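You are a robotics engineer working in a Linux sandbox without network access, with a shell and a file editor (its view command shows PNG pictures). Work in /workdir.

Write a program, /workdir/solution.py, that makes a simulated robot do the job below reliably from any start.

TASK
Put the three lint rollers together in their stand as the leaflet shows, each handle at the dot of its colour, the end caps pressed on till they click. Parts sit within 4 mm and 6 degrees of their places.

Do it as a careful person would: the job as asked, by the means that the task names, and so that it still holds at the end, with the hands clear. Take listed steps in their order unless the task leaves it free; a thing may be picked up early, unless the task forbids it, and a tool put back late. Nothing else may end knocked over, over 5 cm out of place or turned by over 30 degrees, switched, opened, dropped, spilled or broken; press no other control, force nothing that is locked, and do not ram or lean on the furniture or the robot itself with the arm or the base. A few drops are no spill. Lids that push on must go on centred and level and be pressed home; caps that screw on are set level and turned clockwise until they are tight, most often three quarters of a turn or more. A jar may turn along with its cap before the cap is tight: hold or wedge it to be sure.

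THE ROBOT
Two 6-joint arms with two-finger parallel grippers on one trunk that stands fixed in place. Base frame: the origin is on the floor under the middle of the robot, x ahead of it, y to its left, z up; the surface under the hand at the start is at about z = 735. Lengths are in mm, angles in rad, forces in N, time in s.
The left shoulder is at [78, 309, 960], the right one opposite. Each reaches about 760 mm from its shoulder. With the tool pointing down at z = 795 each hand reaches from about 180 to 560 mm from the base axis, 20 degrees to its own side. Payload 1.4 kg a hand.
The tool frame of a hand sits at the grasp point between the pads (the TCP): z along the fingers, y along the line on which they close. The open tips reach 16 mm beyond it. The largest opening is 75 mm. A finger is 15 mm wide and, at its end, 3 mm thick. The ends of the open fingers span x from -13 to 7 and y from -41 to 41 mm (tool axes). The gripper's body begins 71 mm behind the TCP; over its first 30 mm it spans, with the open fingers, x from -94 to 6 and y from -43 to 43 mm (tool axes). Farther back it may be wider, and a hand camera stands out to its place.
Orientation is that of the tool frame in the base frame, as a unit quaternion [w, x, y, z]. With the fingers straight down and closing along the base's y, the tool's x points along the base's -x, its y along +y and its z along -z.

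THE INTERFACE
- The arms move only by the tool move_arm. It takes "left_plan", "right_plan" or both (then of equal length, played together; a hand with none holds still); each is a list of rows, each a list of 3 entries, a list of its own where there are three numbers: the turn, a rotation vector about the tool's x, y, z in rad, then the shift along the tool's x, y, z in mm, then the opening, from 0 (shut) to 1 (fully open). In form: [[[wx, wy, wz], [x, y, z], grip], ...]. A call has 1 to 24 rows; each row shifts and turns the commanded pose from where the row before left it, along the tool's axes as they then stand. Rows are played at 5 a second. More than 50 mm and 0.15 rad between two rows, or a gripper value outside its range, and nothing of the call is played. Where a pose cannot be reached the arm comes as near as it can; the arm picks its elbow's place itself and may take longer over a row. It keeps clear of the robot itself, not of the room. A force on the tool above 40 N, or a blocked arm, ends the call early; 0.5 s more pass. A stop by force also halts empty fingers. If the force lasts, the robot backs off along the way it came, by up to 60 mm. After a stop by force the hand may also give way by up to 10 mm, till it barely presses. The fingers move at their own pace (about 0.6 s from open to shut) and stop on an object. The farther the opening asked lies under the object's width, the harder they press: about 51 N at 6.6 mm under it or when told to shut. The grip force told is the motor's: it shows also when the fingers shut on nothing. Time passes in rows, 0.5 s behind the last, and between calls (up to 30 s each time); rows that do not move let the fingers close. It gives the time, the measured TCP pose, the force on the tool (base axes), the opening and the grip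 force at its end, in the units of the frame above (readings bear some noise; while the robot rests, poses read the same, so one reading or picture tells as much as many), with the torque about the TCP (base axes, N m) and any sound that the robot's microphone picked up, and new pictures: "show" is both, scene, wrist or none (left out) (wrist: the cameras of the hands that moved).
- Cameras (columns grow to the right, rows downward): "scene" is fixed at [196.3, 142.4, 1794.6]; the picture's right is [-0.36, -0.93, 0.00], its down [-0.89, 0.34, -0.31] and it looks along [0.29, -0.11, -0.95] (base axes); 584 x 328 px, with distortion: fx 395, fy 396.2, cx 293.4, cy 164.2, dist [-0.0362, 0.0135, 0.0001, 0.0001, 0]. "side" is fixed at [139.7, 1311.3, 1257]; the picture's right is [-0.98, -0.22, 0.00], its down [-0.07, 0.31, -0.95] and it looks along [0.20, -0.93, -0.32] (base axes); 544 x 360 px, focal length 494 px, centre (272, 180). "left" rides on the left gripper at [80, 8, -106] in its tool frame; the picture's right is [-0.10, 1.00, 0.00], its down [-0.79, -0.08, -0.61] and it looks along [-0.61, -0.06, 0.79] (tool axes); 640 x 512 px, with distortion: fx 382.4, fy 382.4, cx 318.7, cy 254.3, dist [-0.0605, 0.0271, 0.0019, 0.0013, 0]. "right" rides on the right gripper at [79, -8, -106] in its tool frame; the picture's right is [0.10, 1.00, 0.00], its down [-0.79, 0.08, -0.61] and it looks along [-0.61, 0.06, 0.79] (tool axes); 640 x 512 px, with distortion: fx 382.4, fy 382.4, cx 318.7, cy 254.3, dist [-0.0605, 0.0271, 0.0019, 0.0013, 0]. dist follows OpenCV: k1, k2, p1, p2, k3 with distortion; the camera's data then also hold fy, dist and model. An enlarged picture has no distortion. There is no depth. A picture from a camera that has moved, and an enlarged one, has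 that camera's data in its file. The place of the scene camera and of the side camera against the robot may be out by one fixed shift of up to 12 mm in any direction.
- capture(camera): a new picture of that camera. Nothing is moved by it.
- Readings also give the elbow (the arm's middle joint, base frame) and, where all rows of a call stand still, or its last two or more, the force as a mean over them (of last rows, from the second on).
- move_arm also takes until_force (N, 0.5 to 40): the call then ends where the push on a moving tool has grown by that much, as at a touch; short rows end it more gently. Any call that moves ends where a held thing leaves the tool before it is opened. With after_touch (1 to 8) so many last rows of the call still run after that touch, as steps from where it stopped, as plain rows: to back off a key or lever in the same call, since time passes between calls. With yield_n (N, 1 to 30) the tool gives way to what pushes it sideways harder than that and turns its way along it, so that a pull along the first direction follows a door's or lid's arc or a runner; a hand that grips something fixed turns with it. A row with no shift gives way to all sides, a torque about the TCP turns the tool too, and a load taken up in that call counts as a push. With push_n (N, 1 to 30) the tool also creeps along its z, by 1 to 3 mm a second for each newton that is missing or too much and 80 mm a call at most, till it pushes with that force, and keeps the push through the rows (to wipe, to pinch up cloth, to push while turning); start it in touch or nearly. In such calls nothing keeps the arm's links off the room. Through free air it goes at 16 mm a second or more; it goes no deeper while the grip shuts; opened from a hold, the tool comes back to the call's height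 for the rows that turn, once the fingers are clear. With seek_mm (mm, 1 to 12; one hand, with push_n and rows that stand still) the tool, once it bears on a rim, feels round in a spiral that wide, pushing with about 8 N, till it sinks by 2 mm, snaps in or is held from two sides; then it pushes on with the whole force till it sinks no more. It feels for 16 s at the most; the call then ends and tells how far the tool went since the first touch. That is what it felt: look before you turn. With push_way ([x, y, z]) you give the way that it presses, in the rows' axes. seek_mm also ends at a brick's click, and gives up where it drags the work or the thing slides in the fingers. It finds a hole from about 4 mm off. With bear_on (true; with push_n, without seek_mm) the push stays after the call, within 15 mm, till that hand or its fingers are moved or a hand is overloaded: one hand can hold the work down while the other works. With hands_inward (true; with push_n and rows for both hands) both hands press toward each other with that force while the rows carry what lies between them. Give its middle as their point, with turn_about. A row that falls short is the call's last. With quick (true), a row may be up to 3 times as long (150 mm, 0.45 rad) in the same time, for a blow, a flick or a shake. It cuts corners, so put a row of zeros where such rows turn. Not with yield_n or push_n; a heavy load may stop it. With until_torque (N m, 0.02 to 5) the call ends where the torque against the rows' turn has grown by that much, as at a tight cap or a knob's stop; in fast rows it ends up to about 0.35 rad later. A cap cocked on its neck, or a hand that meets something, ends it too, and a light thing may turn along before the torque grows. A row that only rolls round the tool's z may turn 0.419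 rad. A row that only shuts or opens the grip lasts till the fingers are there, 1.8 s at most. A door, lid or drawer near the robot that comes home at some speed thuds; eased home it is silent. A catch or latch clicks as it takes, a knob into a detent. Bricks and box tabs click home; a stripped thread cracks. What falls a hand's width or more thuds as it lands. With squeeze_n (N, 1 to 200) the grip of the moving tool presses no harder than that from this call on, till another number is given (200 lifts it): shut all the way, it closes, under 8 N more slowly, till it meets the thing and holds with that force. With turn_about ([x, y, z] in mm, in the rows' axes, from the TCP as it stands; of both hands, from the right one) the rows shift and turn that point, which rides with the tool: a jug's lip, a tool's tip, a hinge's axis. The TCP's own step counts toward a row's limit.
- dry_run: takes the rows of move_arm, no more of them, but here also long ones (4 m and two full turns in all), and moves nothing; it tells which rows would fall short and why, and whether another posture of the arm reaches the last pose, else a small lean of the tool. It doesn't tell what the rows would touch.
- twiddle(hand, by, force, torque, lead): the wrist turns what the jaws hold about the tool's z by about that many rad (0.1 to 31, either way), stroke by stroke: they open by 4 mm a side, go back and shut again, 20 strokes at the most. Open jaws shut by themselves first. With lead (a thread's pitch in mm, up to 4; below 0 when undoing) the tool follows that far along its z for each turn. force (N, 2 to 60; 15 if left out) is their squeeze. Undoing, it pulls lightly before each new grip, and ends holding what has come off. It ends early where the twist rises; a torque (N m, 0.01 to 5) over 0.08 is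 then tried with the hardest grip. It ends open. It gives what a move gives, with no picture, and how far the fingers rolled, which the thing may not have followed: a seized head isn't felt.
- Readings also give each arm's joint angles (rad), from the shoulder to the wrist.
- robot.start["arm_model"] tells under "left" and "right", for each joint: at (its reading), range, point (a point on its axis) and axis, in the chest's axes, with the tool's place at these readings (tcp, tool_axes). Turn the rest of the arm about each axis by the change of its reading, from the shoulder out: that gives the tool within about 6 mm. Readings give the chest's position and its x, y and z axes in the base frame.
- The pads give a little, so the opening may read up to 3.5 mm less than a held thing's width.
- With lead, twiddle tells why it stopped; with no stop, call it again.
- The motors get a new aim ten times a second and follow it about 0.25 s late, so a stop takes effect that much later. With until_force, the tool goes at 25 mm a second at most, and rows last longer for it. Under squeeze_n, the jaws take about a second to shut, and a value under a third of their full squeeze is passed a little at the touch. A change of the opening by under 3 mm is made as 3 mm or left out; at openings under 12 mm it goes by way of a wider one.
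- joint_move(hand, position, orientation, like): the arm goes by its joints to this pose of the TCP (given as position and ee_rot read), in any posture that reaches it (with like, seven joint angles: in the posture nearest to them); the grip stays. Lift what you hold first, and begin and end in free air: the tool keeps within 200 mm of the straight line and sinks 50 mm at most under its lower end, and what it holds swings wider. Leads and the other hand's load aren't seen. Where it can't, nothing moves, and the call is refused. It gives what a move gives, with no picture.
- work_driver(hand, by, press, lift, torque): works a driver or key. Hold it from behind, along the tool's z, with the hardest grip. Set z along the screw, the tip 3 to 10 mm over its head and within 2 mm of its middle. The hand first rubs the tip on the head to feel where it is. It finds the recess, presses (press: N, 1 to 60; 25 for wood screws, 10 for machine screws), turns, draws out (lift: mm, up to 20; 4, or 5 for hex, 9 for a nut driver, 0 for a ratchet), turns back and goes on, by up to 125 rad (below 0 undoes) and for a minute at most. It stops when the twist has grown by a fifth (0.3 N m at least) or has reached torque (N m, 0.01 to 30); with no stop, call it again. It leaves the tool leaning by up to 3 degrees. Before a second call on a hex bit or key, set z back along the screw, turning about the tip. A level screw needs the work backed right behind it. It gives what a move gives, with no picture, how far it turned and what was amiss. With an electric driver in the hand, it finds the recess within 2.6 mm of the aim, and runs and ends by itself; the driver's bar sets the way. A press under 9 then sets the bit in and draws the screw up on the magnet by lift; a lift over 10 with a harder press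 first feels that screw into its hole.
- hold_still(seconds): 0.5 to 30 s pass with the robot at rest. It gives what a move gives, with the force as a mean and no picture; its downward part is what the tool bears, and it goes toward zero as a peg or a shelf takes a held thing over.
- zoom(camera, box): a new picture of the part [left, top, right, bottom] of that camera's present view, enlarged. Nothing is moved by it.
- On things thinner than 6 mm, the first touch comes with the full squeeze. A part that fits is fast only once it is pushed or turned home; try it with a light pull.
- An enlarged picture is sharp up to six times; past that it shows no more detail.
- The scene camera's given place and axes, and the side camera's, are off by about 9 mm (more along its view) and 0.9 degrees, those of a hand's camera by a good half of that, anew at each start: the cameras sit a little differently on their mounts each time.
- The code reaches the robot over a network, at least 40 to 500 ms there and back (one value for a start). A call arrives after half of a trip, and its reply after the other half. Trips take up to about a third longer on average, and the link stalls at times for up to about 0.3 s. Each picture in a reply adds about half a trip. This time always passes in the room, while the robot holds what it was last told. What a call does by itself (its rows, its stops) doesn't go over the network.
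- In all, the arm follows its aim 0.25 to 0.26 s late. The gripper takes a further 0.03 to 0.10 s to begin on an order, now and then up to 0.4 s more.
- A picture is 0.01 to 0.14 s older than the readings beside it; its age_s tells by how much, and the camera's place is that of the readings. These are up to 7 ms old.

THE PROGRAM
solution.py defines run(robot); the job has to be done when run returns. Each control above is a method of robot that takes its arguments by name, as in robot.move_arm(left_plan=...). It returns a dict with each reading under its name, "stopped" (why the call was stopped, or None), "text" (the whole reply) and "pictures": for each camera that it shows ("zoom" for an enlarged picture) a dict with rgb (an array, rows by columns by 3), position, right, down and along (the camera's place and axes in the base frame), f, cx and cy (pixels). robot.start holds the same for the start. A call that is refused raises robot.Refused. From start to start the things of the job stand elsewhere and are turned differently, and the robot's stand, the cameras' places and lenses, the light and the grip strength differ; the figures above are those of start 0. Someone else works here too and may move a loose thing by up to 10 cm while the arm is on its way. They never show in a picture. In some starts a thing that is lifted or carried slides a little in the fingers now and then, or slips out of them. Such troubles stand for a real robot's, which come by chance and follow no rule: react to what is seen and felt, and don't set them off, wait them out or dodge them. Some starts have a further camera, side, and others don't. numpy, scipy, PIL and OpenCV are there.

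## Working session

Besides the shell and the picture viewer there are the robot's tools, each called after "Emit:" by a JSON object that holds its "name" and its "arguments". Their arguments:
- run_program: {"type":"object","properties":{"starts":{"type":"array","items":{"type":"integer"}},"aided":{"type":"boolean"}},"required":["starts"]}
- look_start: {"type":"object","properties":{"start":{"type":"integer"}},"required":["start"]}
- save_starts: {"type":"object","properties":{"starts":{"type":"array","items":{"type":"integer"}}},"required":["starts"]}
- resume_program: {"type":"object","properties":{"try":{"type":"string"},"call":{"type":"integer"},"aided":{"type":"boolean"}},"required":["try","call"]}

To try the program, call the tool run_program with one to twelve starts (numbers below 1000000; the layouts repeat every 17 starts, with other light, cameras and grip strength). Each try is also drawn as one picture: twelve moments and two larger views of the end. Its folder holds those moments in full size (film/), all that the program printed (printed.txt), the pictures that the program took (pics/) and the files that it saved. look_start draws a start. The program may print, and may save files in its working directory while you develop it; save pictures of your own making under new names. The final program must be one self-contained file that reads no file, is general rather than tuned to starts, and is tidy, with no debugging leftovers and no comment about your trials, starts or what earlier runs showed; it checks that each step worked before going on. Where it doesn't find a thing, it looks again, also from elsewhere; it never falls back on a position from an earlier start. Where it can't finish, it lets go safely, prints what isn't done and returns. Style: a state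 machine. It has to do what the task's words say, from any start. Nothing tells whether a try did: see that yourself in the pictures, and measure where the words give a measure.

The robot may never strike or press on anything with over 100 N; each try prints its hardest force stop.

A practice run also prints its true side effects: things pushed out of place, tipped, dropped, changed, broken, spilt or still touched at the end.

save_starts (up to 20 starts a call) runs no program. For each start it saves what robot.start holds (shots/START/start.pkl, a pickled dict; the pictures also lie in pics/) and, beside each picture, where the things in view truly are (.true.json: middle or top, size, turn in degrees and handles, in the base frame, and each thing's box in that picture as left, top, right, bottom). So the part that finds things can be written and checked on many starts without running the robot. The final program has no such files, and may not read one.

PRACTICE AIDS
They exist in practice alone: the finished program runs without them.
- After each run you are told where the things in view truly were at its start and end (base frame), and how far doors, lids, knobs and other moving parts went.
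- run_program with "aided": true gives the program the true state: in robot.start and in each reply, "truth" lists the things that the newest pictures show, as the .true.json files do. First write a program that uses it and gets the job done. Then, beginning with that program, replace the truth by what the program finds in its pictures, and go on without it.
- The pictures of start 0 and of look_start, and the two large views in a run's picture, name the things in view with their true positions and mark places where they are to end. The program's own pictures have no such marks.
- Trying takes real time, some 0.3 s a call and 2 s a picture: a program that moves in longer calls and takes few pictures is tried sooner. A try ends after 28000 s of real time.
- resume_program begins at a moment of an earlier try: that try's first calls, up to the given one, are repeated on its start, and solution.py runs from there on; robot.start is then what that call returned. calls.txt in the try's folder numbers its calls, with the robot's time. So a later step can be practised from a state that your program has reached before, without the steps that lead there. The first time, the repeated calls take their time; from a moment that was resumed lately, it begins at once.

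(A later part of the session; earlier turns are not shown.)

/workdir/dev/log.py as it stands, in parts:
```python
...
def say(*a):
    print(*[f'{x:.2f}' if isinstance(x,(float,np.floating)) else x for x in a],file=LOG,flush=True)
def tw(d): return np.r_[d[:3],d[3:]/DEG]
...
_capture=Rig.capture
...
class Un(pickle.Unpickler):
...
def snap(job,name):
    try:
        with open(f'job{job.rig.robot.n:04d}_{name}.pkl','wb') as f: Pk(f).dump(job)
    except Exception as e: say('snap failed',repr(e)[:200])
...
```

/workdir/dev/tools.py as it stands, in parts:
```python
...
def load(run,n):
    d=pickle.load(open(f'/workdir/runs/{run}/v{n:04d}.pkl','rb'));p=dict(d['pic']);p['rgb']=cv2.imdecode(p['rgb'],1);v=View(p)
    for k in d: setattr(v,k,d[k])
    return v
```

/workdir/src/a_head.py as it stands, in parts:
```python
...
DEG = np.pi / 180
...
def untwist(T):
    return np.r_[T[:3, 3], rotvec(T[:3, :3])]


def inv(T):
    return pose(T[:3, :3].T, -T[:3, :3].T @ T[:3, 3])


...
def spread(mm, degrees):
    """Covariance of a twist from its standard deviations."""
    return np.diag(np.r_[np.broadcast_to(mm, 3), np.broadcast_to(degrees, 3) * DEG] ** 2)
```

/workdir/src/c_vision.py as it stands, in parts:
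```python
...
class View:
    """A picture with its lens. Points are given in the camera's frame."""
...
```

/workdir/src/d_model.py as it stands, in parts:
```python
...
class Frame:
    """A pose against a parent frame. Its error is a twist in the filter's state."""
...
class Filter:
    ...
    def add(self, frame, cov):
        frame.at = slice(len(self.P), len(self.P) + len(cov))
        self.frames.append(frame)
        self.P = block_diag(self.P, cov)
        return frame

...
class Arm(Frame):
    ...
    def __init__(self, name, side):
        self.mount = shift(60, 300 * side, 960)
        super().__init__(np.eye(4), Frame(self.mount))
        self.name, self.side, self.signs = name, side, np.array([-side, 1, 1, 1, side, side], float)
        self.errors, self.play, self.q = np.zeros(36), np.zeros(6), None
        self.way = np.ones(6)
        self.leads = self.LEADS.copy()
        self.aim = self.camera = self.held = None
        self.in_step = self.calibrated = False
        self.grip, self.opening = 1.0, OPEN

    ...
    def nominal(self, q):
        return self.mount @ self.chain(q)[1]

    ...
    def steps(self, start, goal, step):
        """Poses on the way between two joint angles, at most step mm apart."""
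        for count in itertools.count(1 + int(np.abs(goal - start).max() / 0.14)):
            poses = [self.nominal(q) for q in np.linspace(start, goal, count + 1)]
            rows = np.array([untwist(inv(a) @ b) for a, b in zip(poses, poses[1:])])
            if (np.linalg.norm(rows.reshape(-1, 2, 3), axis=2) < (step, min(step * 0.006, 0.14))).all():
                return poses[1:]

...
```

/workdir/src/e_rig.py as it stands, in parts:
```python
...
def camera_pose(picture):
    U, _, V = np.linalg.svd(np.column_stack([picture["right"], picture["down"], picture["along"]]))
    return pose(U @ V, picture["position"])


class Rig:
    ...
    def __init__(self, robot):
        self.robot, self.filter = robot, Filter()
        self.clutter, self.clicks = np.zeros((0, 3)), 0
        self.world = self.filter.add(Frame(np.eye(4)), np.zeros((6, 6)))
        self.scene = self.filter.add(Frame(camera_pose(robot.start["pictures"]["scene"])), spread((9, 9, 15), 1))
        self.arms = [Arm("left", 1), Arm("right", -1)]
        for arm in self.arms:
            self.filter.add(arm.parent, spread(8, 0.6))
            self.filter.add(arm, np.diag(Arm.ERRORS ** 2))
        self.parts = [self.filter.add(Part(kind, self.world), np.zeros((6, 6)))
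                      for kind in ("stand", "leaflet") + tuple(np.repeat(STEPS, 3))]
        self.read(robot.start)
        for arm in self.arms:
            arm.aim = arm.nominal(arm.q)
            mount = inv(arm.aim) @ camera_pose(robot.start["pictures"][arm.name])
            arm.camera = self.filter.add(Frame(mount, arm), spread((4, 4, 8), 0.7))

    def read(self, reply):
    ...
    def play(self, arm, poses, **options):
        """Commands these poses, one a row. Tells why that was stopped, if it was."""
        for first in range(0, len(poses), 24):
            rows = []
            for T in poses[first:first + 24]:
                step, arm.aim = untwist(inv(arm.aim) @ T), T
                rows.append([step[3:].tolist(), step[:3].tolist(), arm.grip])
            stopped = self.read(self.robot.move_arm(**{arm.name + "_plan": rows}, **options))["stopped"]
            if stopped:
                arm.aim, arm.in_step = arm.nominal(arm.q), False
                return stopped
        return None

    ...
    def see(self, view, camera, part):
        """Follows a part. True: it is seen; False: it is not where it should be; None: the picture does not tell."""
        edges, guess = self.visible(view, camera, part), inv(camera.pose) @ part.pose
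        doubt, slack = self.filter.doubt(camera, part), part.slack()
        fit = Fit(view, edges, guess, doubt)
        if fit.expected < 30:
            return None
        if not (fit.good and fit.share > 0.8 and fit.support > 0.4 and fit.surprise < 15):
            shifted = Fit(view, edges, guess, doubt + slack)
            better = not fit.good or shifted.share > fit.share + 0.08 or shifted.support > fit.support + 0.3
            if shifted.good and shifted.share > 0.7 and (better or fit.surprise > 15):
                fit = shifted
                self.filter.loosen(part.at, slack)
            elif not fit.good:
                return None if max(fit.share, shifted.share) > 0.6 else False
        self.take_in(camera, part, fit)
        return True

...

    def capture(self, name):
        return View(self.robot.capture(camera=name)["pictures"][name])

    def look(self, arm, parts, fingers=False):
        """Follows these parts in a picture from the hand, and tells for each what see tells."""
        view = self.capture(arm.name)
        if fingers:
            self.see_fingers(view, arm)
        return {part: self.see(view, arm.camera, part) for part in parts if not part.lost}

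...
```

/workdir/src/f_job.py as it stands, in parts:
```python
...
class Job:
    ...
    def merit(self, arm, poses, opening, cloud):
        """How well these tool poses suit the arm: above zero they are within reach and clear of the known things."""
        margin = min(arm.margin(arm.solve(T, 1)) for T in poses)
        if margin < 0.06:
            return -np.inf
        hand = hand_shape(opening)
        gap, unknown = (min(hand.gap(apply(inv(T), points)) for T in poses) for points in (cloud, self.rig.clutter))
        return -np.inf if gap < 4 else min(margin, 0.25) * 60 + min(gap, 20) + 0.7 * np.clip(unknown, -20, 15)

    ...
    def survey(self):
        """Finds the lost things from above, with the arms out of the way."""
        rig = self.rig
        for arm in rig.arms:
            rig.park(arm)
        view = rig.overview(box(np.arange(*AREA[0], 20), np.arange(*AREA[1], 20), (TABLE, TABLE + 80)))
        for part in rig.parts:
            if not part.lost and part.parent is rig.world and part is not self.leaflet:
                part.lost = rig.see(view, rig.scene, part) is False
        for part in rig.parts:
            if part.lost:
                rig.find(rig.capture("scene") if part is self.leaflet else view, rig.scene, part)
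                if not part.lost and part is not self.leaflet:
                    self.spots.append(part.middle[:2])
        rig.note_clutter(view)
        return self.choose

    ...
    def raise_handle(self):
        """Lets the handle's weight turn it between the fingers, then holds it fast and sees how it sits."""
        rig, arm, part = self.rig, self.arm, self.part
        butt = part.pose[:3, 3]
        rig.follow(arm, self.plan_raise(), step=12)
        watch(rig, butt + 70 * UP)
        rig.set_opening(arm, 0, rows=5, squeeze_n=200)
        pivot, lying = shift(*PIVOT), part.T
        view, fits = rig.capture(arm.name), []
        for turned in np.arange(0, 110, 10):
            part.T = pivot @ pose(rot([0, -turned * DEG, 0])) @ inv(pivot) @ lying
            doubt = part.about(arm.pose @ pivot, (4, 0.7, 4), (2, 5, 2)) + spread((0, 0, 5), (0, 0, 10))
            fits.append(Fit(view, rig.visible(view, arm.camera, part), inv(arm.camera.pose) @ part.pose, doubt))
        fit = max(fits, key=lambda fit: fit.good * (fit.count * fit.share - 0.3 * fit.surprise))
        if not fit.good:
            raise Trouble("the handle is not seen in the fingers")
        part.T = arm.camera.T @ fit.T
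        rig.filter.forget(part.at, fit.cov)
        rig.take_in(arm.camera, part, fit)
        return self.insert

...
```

```bash
cd /workdir; cat dev/log.py dev/build.py dev/show.sh dev/show.py dev/off.py dev/lib.py dev/tools.py dev/fake.py dev/lst.py dev/mont.py; ls runs/017_start0 | grep job; cat tmp/resume
```

```text
# ---- development only
import pickle,time,os,sys,traceback
np.set_printoptions(precision=2,suppress=True,linewidth=220)
LOG=open('dev.txt','w');SHOTS=[];CUR={}
def say(*a):
    print(*[f'{x:.2f}' if isinstance(x,(float,np.floating)) else x for x in a],file=LOG,flush=True)
def tw(d): return np.r_[d[:3],d[3:]/DEG]
class Spy:
    def __init__(s,robot): s.r=robot;s.start=robot.start;s.Refused=robot.Refused;s.n=0;s.t=0;s.truth=robot.start.get('truth');s.last=robot.start
    def __getattr__(s,name):
        def call(**k):
            out=getattr(s.r,name)(**k);s.n+=1
            if 'truth' in out: s.truth=out['truth']
            if 'time' in out and 'left_position' in out: s.t=out['time'];s.last=out
            extra=[l for l in out['text'].split('\n') if not l.startswith(('left_','right_','time','chest','left j','right j','truth'))] if name not in('capture','zoom') else []
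            if out.get('stopped') or extra: say(f'   #{s.n} {name}',out.get('stopped'),'|',' '.join(extra)[:300])
            if out.get('pictures'): CUR['pic']=list(out['pictures'].values())[0]
            return out
        return call
_capture=Rig.capture
def capture(self,name,*a,**k):
    v=_capture(self,name,*a,**k);arm=self.arms[name=='right'];v.n=self.robot.n;v.marks=[];v.pic=CUR['pic'];v.arm=name;v.opening=arm.opening;v.mount=arm.camera.T.copy();flush();SHOTS.append(v);return v
Rig.capture=capture
def flush():
    while SHOTS:
        v=SHOTS.pop();im=v.rgb.copy()
        for name,T,X,good in v.marks:
            for p in v.pixels(apply(T,X)): cv2.circle(im,(int(p[0]*8),int(p[1]*8)),7,(0,255,0) if good else (255,0,255),-1,cv2.LINE_AA,3)
        cv2.imwrite(f'v{v.n:04d}.jpg',im[...,::-1],[1,85])
        pickle.dump(dict(pic={**v.pic,'rgb':cv2.imencode('.png',v.rgb)[1]},marks=v.marks,arm=v.arm,opening=v.opening,mount=v.mount),open(f'v{v.n:04d}.pkl','wb'))
_Fit=Fit.__init__
def fit_init(self,*a,**k):
    _Fit(self,*a,**k);CUR.setdefault('fits',[]).append(self)
Fit.__init__=fit_init
def name_of(r,p): return p.kind+str([q for q in r.parts if q.kind==p.kind].index(p))
def report(view,name,good):
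    fits=CUR.get('fits',[])
    if not fits: return
    f=max(fits,key=lambda f:f.share)
    if hasattr(view,'marks'): view.marks.append((name,f.T,f.edges(f.T)[0],good))
    say(f'     v{getattr(view,"n",0)} {name} {good}',' '.join(f'[{f.count} {f.share:.2f} u{f.support:.2f} s{f.surprise:.0f}]' for f in fits),np.round(tw(untwist(inv(f.guess)@f.T)),1))
_see=Rig.see
def see(self,view,camera,part,*a,**k):
    CUR['fits']=[];good=_see(self,view,camera,part,*a,**k)
    if good is not None: report(view,name_of(self,part),good)
    return good
Rig.see=see
_sf=Rig.see_fingers
def see_fingers(self,view,arm):
    CUR['fits']=[];good=_sf(self,view,arm);report(view,'fingers',good);return good
Rig.see_fingers=see_fingers
def side(r,P,z=5,cam='side'):
    c=r.robot.start['pictures'].get(cam)
    if c is None: return
    d=np.array(P)-c['position'];H,W=c['rgb'].shape[:2]
    u=c['cx']+c['f']*(d@c['right'])/(d@c['along']);v=c['cy']+c['f']*(d@c['down'])/(d@c['along'])
    u=np.clip(u,W/z/2,W-W/z/2-.01);v=np.clip(v,H/z/2,H-H/z/2-.01)
    p=r.robot.zoom(camera=cam,box=[float(b) for b in(u-W/z/2,v-H/z/2,u+W/z/2,v+H/z/2)])['pictures']['zoom']
    cv2.imwrite(f's{r.robot.n:04d}.jpg',p['rgb'][...,::-1])

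def watch(r,P,z=4):
    state(r,JOB.arm,'  watch');side(r,P,z)
def state(r,a,tag):
    extra=''
    if a.held:
        h=a.held;extra=f'| in hand {np.round(apply(h.T,(0,0,KINDS[h.kind].height)),1)} a{np.degrees(np.arctan2(-h.T[0,2],-h.T[2,2])):.0f} tilt {np.degrees(np.arccos(min(1,h.pose[2,2]))):.1f}'
        if JOB.socket is not None and np.linalg.norm(JOB.place(h.kind,JOB.socket,0)[:2,3]-h.pose[:2,3])<30:
            z=JOB.height();extra+=f' off {np.round((h.pose-JOB.place(h.kind,JOB.socket,min(z,KINDS[h.kind].mouth)))[:2,3],1)} h{z:.1f}'
    say(f'#{r.robot.n} t{r.robot.t}',tag,a.name[0],np.round(a.pose[:3,3]),'p%.0f'%np.degrees(np.arccos(-a.pose[2,2])),'o',a.opening,'g',r.robot.last[a.name+'_grip_force'],'F',a.force,extra)
def traced(name):
    f=getattr(Job,name)
    def g(self):
        state(self.rig,self.arm,name.upper()+(' '+name_of(self.rig,self.part) if self.part else ''))
        if name in SNAP: snap(self,name)
        try: return f(self)
        except Trouble as t: say('!!!! TROUBLE',t);raise
    g.__name__=name;setattr(Job,name,g)
for _n in 'survey choose calibrate fetch raise_handle lift set_down insert seat check recover finish search press turn_round give_up stand_up'.split():
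    if hasattr(Job,_n): traced(_n)
_settle=Rig.settle
def settle(self,arm,point,target,*a,**k):
    n=self.robot.n;e=apply(arm.pose,point)-target;ok=_settle(self,arm,point,target,*a,**k);say('   settle',ok,(self.robot.n-n),np.round(e,1),'->',np.round(apply(arm.pose,point)-target,1));return ok
Rig.settle=settle
_find=Rig.find
def find(self,view,camera,part):
    CUR['fits']=[];_find(self,view,camera,part);say('   find',name_of(self,part),not part.lost,np.round(part.middle),np.sort([round(f.share,2) for f in CUR['fits']])[::-1][:5])
Rig.find=find
_clutter=Rig.note_clutter
def note_clutter(self,view):
    _clutter(self,view);n=self.robot.n;cv2.imwrite(f'over{n:04d}.png',view.rgb[...,::-1]);pickle.dump(dict(f=view.f[0],cx=view.centre[0],cy=view.centre[1],T=camera_pose(self.robot.start['pictures']['scene']),T2=self.scene.pose),open(f'over{n:04d}.pkl','wb'))
    im=view.rgb.copy();C=inv(self.scene.pose)
    for p in view.pixels(apply(C,self.clutter)): cv2.circle(im,(int(p[0]),int(p[1])),3,(255,0,255),-1)
    for part in self.parts:
        if not part.lost:
            for p in view.pixels(apply(C@part.pose,part.shape.edges(inv(C@part.pose)[:3,3])[0])): cv2.circle(im,(int(p[0]),int(p[1])),2,(0,255,0),-1)
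    cv2.imwrite(f'map{n:04d}.jpg',cv2.resize(im[...,::-1],None,fx=.6,fy=.6,interpolation=cv2.INTER_AREA))
Rig.note_clutter=note_clutter
SNAP=('choose','insert','seat','recover','press','check')
class Pk(pickle.Pickler):
    def persistent_id(s,o):
        if isinstance(o,Spy): return 'spy'
        if isinstance(o,Shape): return 'S'+[k for k in SHAPES if SHAPES[k] is o][0]
        if isinstance(o,type) and globals().get(o.__name__) is o: return 'C'+o.__name__
class Un(pickle.Unpickler):
    def persistent_load(s,i): return s.spy if i=='spy' else SHAPES[i[1:]] if i[0]=='S' else globals()[i[1:]]
    def find_class(s,m,n): return globals()[n] if n in('Job','Rig','Filter','Frame','Arm','Part','View') else super().find_class(m,n)
def snap(job,name):
    try:
        with open(f'job{job.rig.robot.n:04d}_{name}.pkl','wb') as f: Pk(f).dump(job)
    except Exception as e: say('snap failed',repr(e)[:200])
def restore(robot):
    """resume: /workdir/tmp/resume names a job pickle"""
    path=open('/workdir/tmp/resume').read().strip();spy=Spy(robot);base=os.path.basename(path)
    spy.n=int(base[3:7]);spy.t=robot.start.get('time',0);spy.start=pickle.load(open(os.path.dirname(path)+'/first.pkl','rb'));spy.last=spy.start
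    pickle.dump(spy.start,open('first.pkl','wb'))
    u=Un(open(path,'rb'));u.spy=spy;return u.load(),base[8:-4]
def run(robot):
    global JOB
    t0=time.time()
    try:
        if robot.start.get('time',1)>0:
            JOB,first=restore(robot)
            if 'experiment' in globals(): experiment(JOB)
            else: JOB.run(getattr(JOB,first))
        else:
            pickle.dump(robot.start,open('first.pkl','wb'));JOB=Job(Spy(robot));JOB.run(JOB.survey)
    except Exception: say(traceback.format_exc())
    flush();say('END real',time.time()-t0)
import sys,glob,os
os.chdir('/workdir')
s=''.join(open(f).read() for f in sorted(glob.glob('src/*.py')))
for f in sys.argv[1:]: s+='\n\n'+open(f).read()
compile(s,'solution.py','exec')
open('solution.py','w').write(s);print(len(s.splitlines()),'lines')
#!/bin/bash
# show.sh [run] : condensed log
d=${1:-$(ls -d /workdir/runs/* | tail -1)}; [ -d "$d" ] || d=$(ls -d /workdir/runs/$1* | tail -1)
grep -v -E "^ +v[0-9]+ \w+ True \[[^]]*\] \[ *-?[0-9.]+ +-?[0-9.]+ +-?[0-9.]+ +-?[0-9.]+ +-?[0-9.]+ +-?[0-9.]+ *\]$" $d/dev.txt | grep -v "^   find" | tr -s ' ' | sed 's/; the commanded pose now.*//' | cut -c1-175
import sys,pickle,numpy as np,cv2
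def sheet(ims,out,cols=3,scale=1.):
    ims=[cv2.resize(np.ascontiguousarray(i),None,fx=scale,fy=scale,interpolation=cv2.INTER_AREA) for i in ims]
    h=max(i.shape[0] for i in ims);w=max(i.shape[1] for i in ims);rows=(len(ims)+cols-1)//cols
    M=np.zeros((h*rows,w*cols,3),np.uint8)
    for k,i in enumerate(ims): M[k//cols*h:k//cols*h+i.shape[0],k%cols*w:k%cols*w+i.shape[1]]=i
    cv2.imwrite(out,M[...,::-1])
exec(open('/workdir/dev/lib.py').read())
def say(*a): print(*a)
def watch(*a): pass
class Un(pickle.Unpickler):
    def persistent_load(s,i): return None if i=='spy' else SHAPES[i[1:]] if i[0]=='S' else globals()[i[1:]]
    def find_class(s,m,n): return globals()[n] if n in('Job','Rig','Filter','Frame','Arm','Part','View') else super().find_class(m,n)
def job_of(pattern): return Un(open(sorted(glob.glob('/workdir/runs/'+pattern))[-1],'rb')).load()
import glob
exec(''.join(open(f).read() for f in sorted(glob.glob('/workdir/src/*.py')))+open('/workdir/dev/tools.py').read())
import pickle,sys,json,glob,os,time
np.set_printoptions(precision=2,suppress=True,linewidth=200)
def sheet(ims,out='tmp/m.png',cols=3,scale=1.):
    ims=[cv2.resize(np.ascontiguousarray(i),None,fx=scale,fy=scale,interpolation=cv2.INTER_AREA) for i in ims]
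    h=max(i.shape[0] for i in ims);w=max(i.shape[1] for i in ims);rows=(len(ims)+cols-1)//cols
    M=np.zeros((h*rows,w*cols,3),np.uint8)
    for k,i in enumerate(ims): M[k//cols*h:k//cols*h+i.shape[0],k%cols*w:k%cols*w+i.shape[1]]=i
    cv2.imwrite(out,M[...,::-1])
def draw(v,T,X,im=None,col=(0,255,0),k=1,r=8):
    im=cv2.resize(v.rgb,None,fx=k,fy=k,interpolation=cv2.INTER_CUBIC) if im is None else im
    for p in (v.pixels(apply(T,X))+.5)*k-.5: cv2.circle(im,(int(p[0]*8),int(p[1]*8)),r,col,-1,cv2.LINE_AA,3)
    return im
def cam_pose(p):
    U,_,V=np.linalg.svd(np.array([p['right'],p['down'],p['along']]).T);return pose(U@V,p['position'])
NAMES={'roller stand':'stand','roller spool':'spool','sticky refill':'refill','roller end cap':'cap'}
def true_pose(t):
    k=NAMES.get(t['name'],'handle' if 'roller handle' in t['name'] else None)
    if k is None: return None,None
    R=rot(t['yaw']*DEG*UP)
    if k=='handle': R=R@rot([-np.pi/2,0,0]); return k,pose(R,t['centre'])@shift(z=-85)
    return k,pose(R,[*t['centre'][:2],735])
def load(run,n):
    d=pickle.load(open(f'/workdir/runs/{run}/v{n:04d}.pkl','rb'));p=dict(d['pic']);p['rgb']=cv2.imdecode(p['rgb'],1);v=View(p)
    for k in d: setattr(v,k,d[k])
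    return v
# offline smoke test of the survey on a saved overview
exec(open('/workdir/dev/lib.py').read())
def offline(run,name,start):
    d=pickle.load(open(f'runs/{run}/{name}.pkl','rb'));v=View(dict(rgb=cv2.imread(f'runs/{run}/{name}.png')[...,::-1].copy(),f=d['f'],cx=d['cx'],cy=d['cy']))
    class R: pass
    r=R();r.start=pickle.load(open(f'shots/{start}/start.pkl','rb'));job=Job(r);rig=job.rig;rig.scene.T=d['T']
    rig.park=lambda a:None;rig.overview=lambda p:v;rig.capture=lambda n:View(d['pics']['scene'])
    return job,rig,v
import json,pickle,glob,sys
for s in map(int,sys.argv[1:]):
    st=pickle.load(open(f'shots/{s}/start.pkl','rb'))
    seen={}
    for f in glob.glob(f'shots/{s}/pics/*.true.json'):
        for t in json.load(open(f))['things']:
            seen[(t['name'],tuple(t['centre']))]=t
    print('START',s,list(st['pictures']),st['left_position'],st['right_position'],st['chest position'],st['pictures']['scene']['position'])
    out={}
    for k,t in sorted(seen.items()):
        if 'roller' in t['name'] or 'refill' in t['name']:
            out.setdefault(t['name']+str([int(v) for v in t['size']])+f" z{int(t['foot_top_z'][0])}",[]).append(f"({int(t['centre'][0])},{int(t['centre'][1])})"+(f"y{int(t['yaw'])}t{t['tilt']}" if 'handle' in t['name'] or 'stand' in t['name'] or t['tilt'] else ''))
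        else: out.setdefault('other',[]).append(f"{t['name']}({int(t['centre'][0])},{int(t['centre'][1])})")
    for k,v in out.items(): print('   ',k,' '.join(v))
import sys
from PIL import Image, ImageDraw
def mont(files,out,cols=2,scale=1.0,label=True):
    ims=[Image.open(f).convert('RGB') for f in files]
    ims=[i.resize((int(i.width*scale),int(i.height*scale)),Image.LANCZOS) for i in ims]
    w=max(i.width for i in ims);h=max(i.height for i in ims)
    rows=(len(ims)+cols-1)//cols
    M=Image.new('RGB',(w*cols,h*rows))
    d=ImageDraw.Draw(M)
    for k,i in enumerate(ims):
        M.paste(i,((k%cols)*w,(k//cols)*h))
        if label: d.text(((k%cols)*w+3,(k//cols)*h+3),'/'.join(files[k].split('/')[-3:]).replace('/pics',''),fill=(255,255,0),stroke_width=1,stroke_fill=(0,0,0))
    M.save(out)
if __name__=='__main__':
    mont(sys.argv[4:],sys.argv[1],int(sys.argv[2]),float(sys.argv[3]))
job0108_choose.pkl
job0124_insert.pkl
job0140_seat.pkl
job0144_check.pkl
job0146_choose.pkl
job0156_insert.pkl
job0169_seat.pkl
job0173_check.pkl
job0175_choose.pkl
job0184_insert.pkl
job0194_seat.pkl
job0198_check.pkl
job0200_choose.pkl
job0210_insert.pkl
job0221_seat.pkl
job0225_check.pkl
job0227_choose.pkl
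job0236_insert.pkl
job0246_seat.pkl
job0250_check.pkl
job0252_choose.pkl
job0259_choose.pkl
job0274_choose.pkl
job0285_insert.pkl
job0457_recover.pkl
/workdir/runs/016_start0/job0026_choose.pkl
```

View /workdir/start0/pics/000_scene.png

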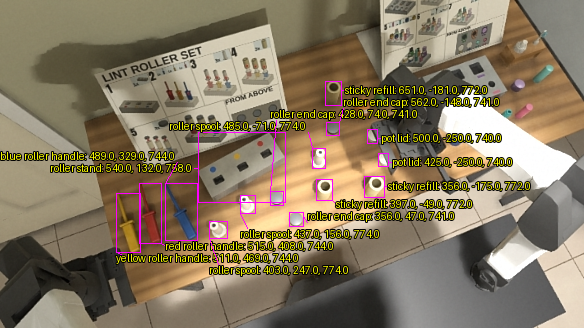

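```bash
cd /workdir; bash dev/show.sh 017 | awk 'NR>=1' | sed -n '1,400p' | grep -n "" | sed -n '95,215p' | cut -c1-190
```

```text
95: settle False 10 [-3.8 -2.7 8.1] -> [ 0.2 -0.5 11.2]
96:#318 t437.5 watch l [540. 158. 967.] p35 o 35.60 g 12.20 F [-1.4 1.7 -1.4] | in hand [0.1 0. 3.1] a36 tilt 5.4 off [ 0.2 -0.5] h171.2
97:#320 t439.8 watch l [541. 158. 958.] p34 o 35.60 g 12.40 F [0.3 0. 1.3] | in hand [0.1 0. 3.1] a36 tilt 5.9 off [-0.4 -0.4] h162.5
98: v323 refill2 True [93 0.79 u0.55 s0] [81 0.69 u0.30 s2] [ 0. -0. 0. 0. 0.1 0.9]
99: settle False 10 [-1. -3.4 10.1] -> [ 0.7 -1.6 14.7]
100:#335 t456.4 watch l [540. 155. 970.] p35 o 35.60 g 12.40 F [-0.9 0.3 -1.1] | in hand [0. 0.1 3.1] a36 tilt 3.1 off [ 0.7 -1.6] h174.7
101:#337 t458.7 watch l [542. 154. 957.] p34 o 35.60 g 12.10 F [ 0.4 -1.1 0.6] | in hand [0. 0.1 3.1] a36 tilt 3.6 off [ 0.8 -2.6] h161.5
102: settle False 10 [-1.6 -2.7 11.5] -> [ 0.9 -3. 19.5]
103:#352 t474.8 watch l [540. 153. 975.] p35 o 35.60 g 11.90 F [-2.2 0.5 -1.8] | in hand [-0. 0.1 3.1] a36 tilt 2.6 off [ 0.9 -3. ] h179.5
104:#354 t477.5 watch l [541. 152. 959.] p34 o 35.60 g 12.70 F [ 1. -0.4 0.4] | in hand [-0. 0.1 3.1] a36 tilt 3.1 off [-0.4 -4. ] h162.9
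105: settle False 10 [-0.3 -1.9 12.4] -> [ 3.9 -2.5 25.4]
106:#369 t494.5 watch l [543. 153. 981.] p36 o 35.60 g 12.70 F [ 0.4 0.1 -0.6] | in hand [-0. 0.1 3.1] a36 tilt 2.1 off [ 3.9 -2.5] h185.4
107:#371 t497.4 watch l [544. 151. 959.] p33 o 35.60 g 12.10 F [-2.6 1.3 -0.2] | in hand [-0. 0.1 3.1] a36 tilt 2.9 off [ 2.5 -3.9] h163.2
108: settle False 10 [-0.1 -2.7 13.1] -> [ 2.8 -3.1 29.7]
109:#386 t514.5 watch l [541. 153. 985.] p36 o 35.60 g 12.20 F [ 2. 0. -0.6] | in hand [-0. 0.1 3.1] a36 tilt 2.5 off [ 2.8 -3.1] h189.7
110:#388 t517.7 watch l [543. 151. 957.] p33 o 35.60 g 12.30 F [-1.8 0.4 0.2] | in hand [-0. 0.1 3.1] a36 tilt 3.0 off [ 1.7 -4. ] h161.2
111: v391 refill2 True [93 0.79 u0.54 s1] [98 0.83 u0.33 s1] [-0.2 0.5 0.2 1.2 0.3 3.5]
112: settle False 10 [-1. -1. 12.] -> [ 0.9 -2.6 15.3]
113:#403 t534.2 watch l [540. 153. 971.] p36 o 35.60 g 12.50 F [ 0.5 -0.9 -0.5] | in hand [-0. 0.1 3.1] a36 tilt 2.6 off [ 0.9 -2.6] h175.3
114:#405 t536.7 watch l [540. 153. 958.] p34 o 35.60 g 11.90 F [-0.2 -0.2 0.7] | in hand [-0. 0.1 3.1] a36 tilt 2.5 off [-0.4 -2.6] h162.1
115: settle False 10 [-0.7 -3.1 11.6] -> [ 2.8 -3.1 21. ]
116:#420 t553.8 watch l [542. 152. 977.] p36 o 35.60 g 12.00 F [ 0.9 0. -0.4] | in hand [-0. 0.1 3.1] a36 tilt 2.2 off [ 2.8 -3.1] h181.0
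117:#422 t556.5 watch l [543. 151. 957.] p34 o 35.60 g 11.90 F [-0.9 1.3 -0.6] | in hand [-0. 0.1 3.1] a36 tilt 2.4 off [ 1.9 -3.5] h161.3
118: settle False 10 [-2.8 -2.6 10.1] -> [ 1.3 -3. 17.8]
119:#437 t573.3 watch l [539. 152. 973.] p37 o 35.60 g 12.00 F [ 2. -1.4 -0.5] | in hand [-0. 0.1 3.1] a36 tilt 2.4 off [ 1.3 -3. ] h177.8
120:#439 t575.8 watch l [539. 152. 959.] p35 o 35.60 g 12.90 F [ 0.4 -0.4 0.7] | in hand [-0. 0.1 3.1] a36 tilt 1.8 off [-0.1 -2.9] h163.3
121: settle False 10 [-2. -0.3 12. ] -> [ 0.2 -2.4 16.7]
122:#454 t592.0 watch l [539. 153. 972.] p36 o 35.60 g 12.20 F [ 1.6 -0.6 0.5] | in hand [-0. 0.1 3.1] a36 tilt 2.3 off [ 0.2 -2.4] h176.7
123:#456 t594.5 watch l [539. 153. 957.] p34 o 35.60 g 12.00 F [-1.2 0.8 -0.1] | in hand [-0. 0.1 3.1] a36 tilt 2.4 off [-1. -2.1] h161.7
124:!!!! TROUBLE the refill does not go on
125:#457 t594.5 RECOVER refill2 l [539. 153. 957.] p34 o 35.60 g 12.00 F [-1.2 0.8 -0.1] | in hand [-0. 0.1 3.1] a36 tilt 2.4 off [-1. -2.1] h161.7
126:END real 482.60
```

```bash
cd /workdir; grep -h -E "^ +#[0-9]+ " runs/01*/dev.txt | cut -c1-330 | sort -u | head -12; bash dev/show.sh 017 | sed -n '62,94p' | cut -c1-170; tail -5 runs/017_start0/calls.txt | cut -c1-300
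```

```text
   #101 move_arm stopped in row 8 (left hand): the force on the tool changed by as much as was asked; the commanded pose now lies on the row's line, as far along as the tool got | stopped in row 8 (left hand): the force on the tool changed by as much as was asked; the commanded pose now lies on the row's line, as far along as th
   #271 move_arm stopped in row 7 (right hand): the force on the tool changed by as much as was asked; the commanded pose now lies on the row's line, as far along as the tool got | stopped in row 7 (right hand): the force on the tool changed by as much as was asked; the commanded pose now lies on the row's line, as far along as 
   #29 move_arm stopped in row 6 (left hand): the force on the tool passed its limit at 40 N (the readings are from after the stop); the commanded pose is now the measured one | stops so far: 1, the hardest at 40 N stopped in row 6 (left hand): the force on the tool passed its limit at 40 N (the readings are from after the stop)
   #297 move_arm None | left hand out of reach, approached as far as the arm can: row 1 (row 1: joint 4 at its end (1 is at the shoulder); short by 8.0 mm and 0.017 rad)
   #30 move_arm None | stops so far: 1, the hardest at 40 N
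   #31 move_arm stopped in row 5 (left hand): the force on the tool passed its limit at 47 N (the readings are from after the stop); the commanded pose is now the measured one | stops so far: 2, the hardest at 47 N stopped in row 5 (left hand): the force on the tool passed its limit at 47 N (the readings are from after the stop)
 v236 refill1 True [90 0.76 u0.41 s4] [100 0.87 u0.66 s1] [ 0.4 -0.2 0.1 0.4 -0.5 9. ]
#236 t311.0 INSERT refill1 l [415. -26. 818.] p35 o 35.90 g 12.90 F [-0.8 0.9 -2. ] | in hand [-1.8 0. 2.3] a36 tilt 0.8
 v238 refill1 True [86 0.74 u0.49 s1] [99 0.86 u0.59 s1] [-0.1 0. 0. -0.6 0.3 7. ]
 settle True 1 [0.8 0.7 9.7] -> [ 0.9 -0.1 10.8]
#243 t319.8 watch l [561. 84. 964.] p35 o 35.90 g 12.80 F [ 1.6 0.2 -0.2] | in hand [-1.4 0.1 1.9] a35 tilt 0.3 off [ 0.9 -0.1] h170.8
#245 t322.1 watch l [562. 85. 943.] p33 o 35.90 g 13.00 F [ 0.4 -0.1 0.4] | in hand [-1.4 0.1 1.9] a35 tilt 2.5 off [-0.4 0.7] h149.9
#246 t322.1 SEAT refill1 l [562. 85. 943.] p33 o 35.90 g 13.00 F [ 0.4 -0.1 0.4] | in hand [-1.4 0.1 1.9] a35 tilt 2.5 off [-0.4 0.7] h149.9
#247 t325.5 watch l [561. 86. 879.] p36 o 36.60 g 16.00 F [-0.7 0.2 1.7] | in hand [-1.4 0.1 1.9] a35 tilt 0.6 off [1.7 0.5] h86.5
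#250 t328.9 CHECK refill1 l [539. 107. 927.] p36 o 53.60 g 0.00 F [ 2.5 -1.7 -0.7] 
#252 t331.6 CHOOSE refill1 l [467. 176. 997.] p19 o 53.60 g 0.00 F [ 0.2 -0.7 0.5] 
#253 t336.8 CALIBRATE refill2 r [ 181. -562. 1005.] p15 o 75.00 g 0.00 F [ 0. -0.1 0.6] 
 v256 spool2 True [89 0.79 u0.63 s5] [95 0.85 u0.57 s1] [ 0.3 -0.2 -0.3 0.1 -1.1 0.1]
 v259 spool2 True [81 0.74 u0.61 s1] [87 0.79 u0.56 s1] [ 0.3 0.1 0.2 0.2 -0.4 -0.1]
#259 t344.2 CHOOSE refill2 r [462. 38. 939.] p29 o 75.00 g 0.00 F [-0.1 0.4 1. ] 
#259 t344.2 FETCH refill2 r [462. 38. 939.] p29 o 75.00 g 0.00 F [-0.1 0.4 1. ] 
 settle True 0 [ 0.9 0.9 -0.1] -> [ 0.9 0.9 -0.1]
#266 t356.0 LIFT refill2 r [ 666. -155. 785.] p36 o 36.80 g 9.00 F [-2.1 0.2 1.6] | in hand [-0.5 0. 0.8] a35 tilt 0.2
#268 t357.6 SET_DOWN refill2 r [ 666. -155. 813.] p35 o 36.80 g 9.70 F [-1.2 -0.4 -1.2] | in hand [-1. -0.1 0.7] a36 tilt 0.7
 #271 move_arm stopped in row 7 (right hand): the force on the tool changed by as much as was asked
#274 t368.9 CHOOSE refill2 r [343. -58. 833.] p36 o 53.80 g 0.00 F [ 1.3 1. -0.7] 
#276 t375.3 FETCH refill2 l [ 175. 588. 1011.] p18 o 53.60 g 0.00 F [0.1 0.6 0.6] 
 settle True 0 [-0.8 0.4 0.5] -> [-0.8 0.4 0.5]
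#283 t388.3 LIFT refill2 l [376. -47. 787.] p25 o 35.90 g 12.40 F [-0.9 1.4 0.3] | in hand [0.3 0. 2.2] a25 tilt 0.0
#285 t390.0 INSERT refill2 l [379. -48. 820.] p24 o 35.90 g 12.20 F [ 0.8 -1.6 -1.6] | in hand [ 0.2 -0.2 1.6] a25 tilt 0.6
 v289 stand0 True [3 0.08 u0.04 s0] [41 0.93 u0.34 s9] [ -8. -11.8 0.6 0.1 0.1 0.4]
 v289 spool2 True [56 1.00 u1.00 s52] [53 0.95 u0.74 s21] [ 4. 3.7 4. -0.9 0.7 -0.5]
 v291 stand0 True [6 0.15 u0.06 s1] [25 0.89 u0.75 s7] [ 6.7 9.9 -0.7 0.3 -0.1 -0.2]
 v291 spool2 True [48 0.83 u0.39 s27] [44 0.88 u0.21 s12] [-2.5 -0.9 -5.4 1.3 -0.8 -0. ]
 #297 move_arm None | left hand out of reach, approached as far as the arm can: row 1 (row 1: joint 4 at its end (1 is at the shoulder); short by 8.0 mm and 0.017 rad)
 settle False 10 [10.5 -4.7 6.3] -> [ 4.9 -4.2 31.4]
#301 t414.1 watch l [547. 153. 986.] p23 o 35.60 g 12.60 F [-1.3 -0.1 0. ] | in hand [ 0.2 -0.3 1.5] a25 tilt 3.8 off [ 4.9 -4.2] h191.4
#303 t417.4 watch l [552. 149. 954.] p21 o 35.90 g 12.90 F [ 4.3 -1.4 4.3] | in hand [ 0.2 -0.3 1.5] a25 tilt 5.3 off [ 8.3 -8.5] h159.5
 v306 refill2 True [28 0.24 u0.10 s0] [97 0.82 u0.40 s4] [-5.8 6.7 -0.5 8.3 7.3 2.4]
453 590.8 s move_arm
454 592.0 s move_arm
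455 592.1 s zoom
456 594.5 s move_arm
457 594.6 s zoom
```

```bash
cd /workdir; cat dev/x6.py; cut -c1-260 runs/019_start0/dev.txt | head -30; ls runs/019_start0; cat dev/x5.py
```

```text
def experiment(job):
    r=job.rig;a=r.arms[0];a.grip=0
    for P,yaw,p in (((345,400),20,30),((345,400),50,40)):
        T=pose(tool_axes(yaw*DEG,p*DEG),(*P,TABLE+45));r.travel(a,a.reach(T));r.jump(a,a.q)
        for d in (25,35,45,60,75,90,60,35,0):
            s=r.follow(a,[a.reach(shift(z=-d)@T)],step=8,rest=3);L=r.robot.last
            w=np.r_[L['left_mean force'],L['left_wrist_torque']];N=a.nominal(a.q)
            J=np.array([np.r_[(a.nominal(a.q+e)-N)[:3,3]/1000,rotvec(a.nominal(a.q+e)[:3,:3]@N[:3,:3].T)] for e in 1e-4*np.eye(6)])*1e4
            dq=a.inverse(a.aim)-a.q;say(d,s,'z',a.pose[2,3],'w',w,'dq',dq/DEG,'tau',J@w,'K',np.round(-J@w/dq))
   #29 move_arm stopped in row 6 (left hand): the force on the tool passed its limit at 40 N (the readings are from after the stop); the commanded pose is now the measured one | stops so far: 1, the hardest at 40 N stopped in row 6 (left hand): the force on th
25 stopped in row 6 (left hand): the force on the tool passed its limit at 40 N (the readings are from after the stop); the commanded pose is now the measured one z 755.08 w [-8.32 -1.25 24.07 -0.02  0.01  0.  ] dq [ 0.  0.  0. -0.  0.  0.] tau [-0.32 -4.64 -0
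   #30 move_arm None | stops so far: 1, the hardest at 40 N
35 None z 754.39 w [-12.3   -3.05  31.14  -0.12   0.06  -0.02] dq [-0.06  4.09  0.16 -3.93 -0.45  0.44] tau [-0.11 -5.54  0.56  1.11  0.3  -0.1 ] K [-107.   78. -202.   16.   38.   13.]
   #31 move_arm stopped in row 5 (left hand): the force on the tool passed its limit at 47 N (the readings are from after the stop); the commanded pose is now the measured one | stops so far: 2, the hardest at 47 N stopped in row 5 (left hand): the force on th
Traceback (most recent call last):
  File "solution.py", line 1508, in run
    if 'experiment' in globals(): experiment(JOB)
                                  ~~~~~~~~~~^^^^^
  File "solution.py", line 1522, in experiment
    w=np.r_[L['left_mean force'],L['left_wrist_torque']];N=a.nominal(a.q)
            ~^^^^^^^^^^^^^^^^^^^
KeyError: 'left_mean force'

END real 4.11
calls.txt
dev.txt
film
film.png
first.pkl
pics
printed.txt
solution.py
def run(robot):
    r=Rig(Spy(robot));a=r.arms[0];rg=np.random.default_rng(1)
    q0=a.inverse(pose(tool_axes(-.3,30*DEG),(500,180,965)))
    r.jump(a,q0);say('jump',(a.q-q0)/DEG)
    def go(c,n=1,rest=0):
        s=a.inverse(a.aim);r.play(a,[a.nominal(q) for q in np.linspace(s,c,n+1)[1:]]+[a.nominal(c)]*rest)
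    e=np.eye(6)[1]*DEG
    for n in (1,2,6,12,12,24,2):
        go(q0+3*e,n);x=(a.q-q0)/DEG;go(q0+3*e,3);y=(a.q-q0)/DEG;go(q0,n);z=(a.q-q0)/DEG;go(q0,3);say(n,x,y[1:4],'back',z,((a.q-q0)/DEG)[1:4])
    for k in range(3):
        r.jump(a,q0+3*e);x=(a.q-q0)/DEG;r.jump(a,q0);say('jump',x,(a.q-q0)/DEG)
    for k in range(3):
        go(q0,24);say('still',(a.q-q0)/DEG)
    for k in range(4):
        r.play(a,[a.nominal(q0+3*e*np.sin(i*np.pi/12)) for i in range(1,25)]);say('sine',(a.q-q0)/DEG)
    for k in range(4):
        r.play(a,[a.nominal(q0+3*DEG*(1-i/24)*np.sin(i*np.pi/4)) for i in range(1,25)]);say('dither',(a.q-q0)/DEG)
```

```bash
cd /workdir; python3 - <<'EOF'
import re
def sub(path,a,b,n=1):
    s=open(path).read();assert s.count(a)>=1,(path,a);open(path,'w').write(s.replace(a,b) if n==0 else s.replace(a,b,n))
E='src/e_rig.py';D='src/d_model.py';F='src/f_job.py'
sub(E,"""            mount = inv(arm.aim) @ camera_pose(robot.start["pictures"][arm.name])
            arm.camera = self.filter.add(Frame(mount, arm), spread((4, 4, 8), 0.7))""",
"""            arm.bracket = inv(arm.aim) @ camera_pose(robot.start["pictures"][arm.name])
            arm.camera = self.filter.add(Frame(arm.bracket, arm), spread((4, 4, 8), 0.7))""")
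sub(D,"self.aim = self.camera = self.held = None","self.aim = self.bracket = self.camera = self.held = None")
sub(E,"""            stopped = self.read(self.robot.move_arm(**{arm.name + "_plan": rows}, **options))["stopped"]
            if stopped:
                arm.aim, arm.in_step = arm.nominal(arm.q), False
                return stopped
""","""            reply = self.read(self.robot.move_arm(**{arm.name + "_plan": rows}, **options))
            if reply["stopped"] or "out of reach" in reply["text"]:
                arm.aim, arm.in_step = arm.nominal(arm.q), False
                return reply["stopped"] or "out of reach"
""")
sub(D,"""        for count in itertools.count(1 + int(np.abs(goal - start).max() / 0.14)):""",
"""        start, goal = np.clip([start, goal], self.LOW + 0.01, self.HIGH - 0.01)
        for count in itertools.count(1 + int(np.abs(goal - start).max() / 0.14)):""")
sub(E,"""    def capture(self, name):
        return View(self.robot.capture(camera=name)["pictures"][name])
""","""    def capture(self, arm):
        \"\"\"A picture from the hand, taken where the last readings put it.\"\"\"
        for _ in range(6):
            picture = self.robot.capture(camera=arm.name)["pictures"][arm.name]
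            moved = untwist(inv(arm.nominal(arm.q) @ arm.bracket) @ camera_pose(picture))
            say('      cap moved',np.round(tw(moved),2)) if np.linalg.norm(moved[:3]) > 0.4 else 0
            if np.linalg.norm(moved[:3]) < 0.6 and np.linalg.norm(moved[3:]) < 0.2 * DEG:
                break
            self.read(self.robot.hold_still(seconds=0.5))
        return View(picture)
""")
sub(E,"view = self.capture(arm.name)","view = self.capture(arm)")
sub(F,"rig.capture(arm.name)","rig.capture(arm)")
sub(F,"""rig.capture("scene") if part is self.leaflet""","""View(rig.robot.capture(camera="scene")["pictures"]["scene"]) if part is self.leaflet""")
sub(F,"min(margin, 0.25) * 60","min(margin, 0.2) * 50 + min(margin, 0.45) * 20")
sub(E,"""            if shifted.good and shifted.share > 0.7 and (better or fit.surprise > 15):""",
"""            enough = shifted.count > (80 if part.kind == "stand" else 25)
            if shifted.good and shifted.share > 0.7 and enough and (better or fit.surprise > 15):""")
sub(E,"""                return None if max(fit.share, shifted.share) > 0.6 else False""","""                return None if max(fit.share, shifted.share) > 0.6 else False""")
sub('dev/log.py',"""def capture(self,name,*a,**k):
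    v=_capture(self,name,*a,**k);arm=self.arms[name=='right'];""","""def capture(self,arm,*a,**k):
    v=_capture(self,arm,*a,**k);name=arm.name;""")
sub('dev/log.py',"u=Un(open(path,'rb'));u.spy=spy;return u.load(),base[8:-4]","""u=Un(open(path,'rb'));u.spy=spy;job=u.load()
    for a in job.rig.arms:
        if not hasattr(a,'bracket'): a.bracket=inv(a.nominal(np.delete(spy.start[a.name+'_joint angles'],2)))@camera_pose(spy.start['pictures'][a.name])
    return job,base[8:-4]""")
EOF
cat > dev/x7.py <<'EOF'
def experiment(job):
    for s in (job.choose,):
        while s and not (s.__name__=='insert' and job.part.kind=='cap'):
            s=s()
    snap(job,'insert')
EOF
echo /workdir/runs/017_start0/job0274_choose.pkl > tmp/resume; python3 dev/build.py dev/log.py dev/x7.py
```

```text
1533 lines
```

Emit:
{"name": "resume_program", "arguments": {"try": "017_start0", "call": 274, "aided": true}}

```text
start 0: the program ran to its end; ended at 531 s after 153 calls; force stops 0; side effects: roller cap0 is still touched; picture: runs/020_start0/film.png
truly, at the start (base frame, mm): roller stand middle [540.0, 132.0, 758.0], turned 100.0 degrees; red roller handle middle [515.0, 408.0, 744.0], turned -90.0 degrees; roller spool middle [437.0, 156.0, 774.0], turned 160.0 degrees; sticky refill middle [397.0, -49.0, 772.0], turned -113.0 degrees; yellow roller handle middle [511.0, 469.0, 744.0], turned -86.0 degrees; roller spool middle [403.0, 247.0, 774.0], turned 26.0 degrees; sticky refill middle [356.0, -175.0, 772.0], turned -139.0 degrees; blue roller handle middle [489.0, 329.0, 744.0], turned -80.0 degrees; roller spool middle [485.0, -71.0, 774.0], turned 125.0 degrees; sticky refill middle [651.0, -181.0, 772.0], turned 52.0 degrees; roller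 end cap middle [428.0, 74.0, 741.0], turned -88.0 degrees; roller end cap middle [356.0, 47.0, 741.0], turned 1.0 degrees; roller end cap middle [562.0, -148.0, 741.0], turned 170.0 degrees; pot lid middle [425.0, -250.0, 740.0], turned -90.0 degrees; bottle cap middle [425.0, -320.0, 747.0], turned -90.0 degrees; pot lid middle [500.0, -250.0, 740.0], turned -90.0 degrees
truly, at the end (base frame, mm): roller stand middle [540.0, 132.0, 758.0], turned 100.0 degrees; red roller handle middle [544.0, 59.0, 828.0], turned -80.0 degrees; roller spool middle [545.0, 59.0, 864.0], turned -178.0 degrees; sticky refill middle [546.0, 59.0, 865.0], turned -61.0 degrees; yellow roller handle middle [532.0, 131.0, 828.0], turned -79.0 degrees; roller spool middle [532.0, 131.0, 864.0], turned 7.0 degrees; sticky refill middle [520.0, 202.0, 865.0], turned -39.0 degrees; blue roller handle middle [520.0, 202.0, 828.0], turned -80.0 degrees; roller spool middle [519.0, 202.0, 864.0], turned 161.0 degrees; sticky refill middle [533.0, 131.0, 865.0], turned 62.0 degrees; roller end cap middle [430.0, 73.0, 776.0], turned -88.0 degrees; roller end cap middle [356.0, 47.0, 741.0], turned 1.0 degrees; roller end cap middle [562.0, -148.0, 741.0], turned 170.0 degrees; lint roller leaflet middle [723.0, 168.0, 868.0], turned -92.0 degrees; toothbrush handle middle [410.0, -610.0, 770.0], turned -90.0 degrees; pot lid middle [425.0, -250.0, 740.0], turned -90.0 degrees
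```

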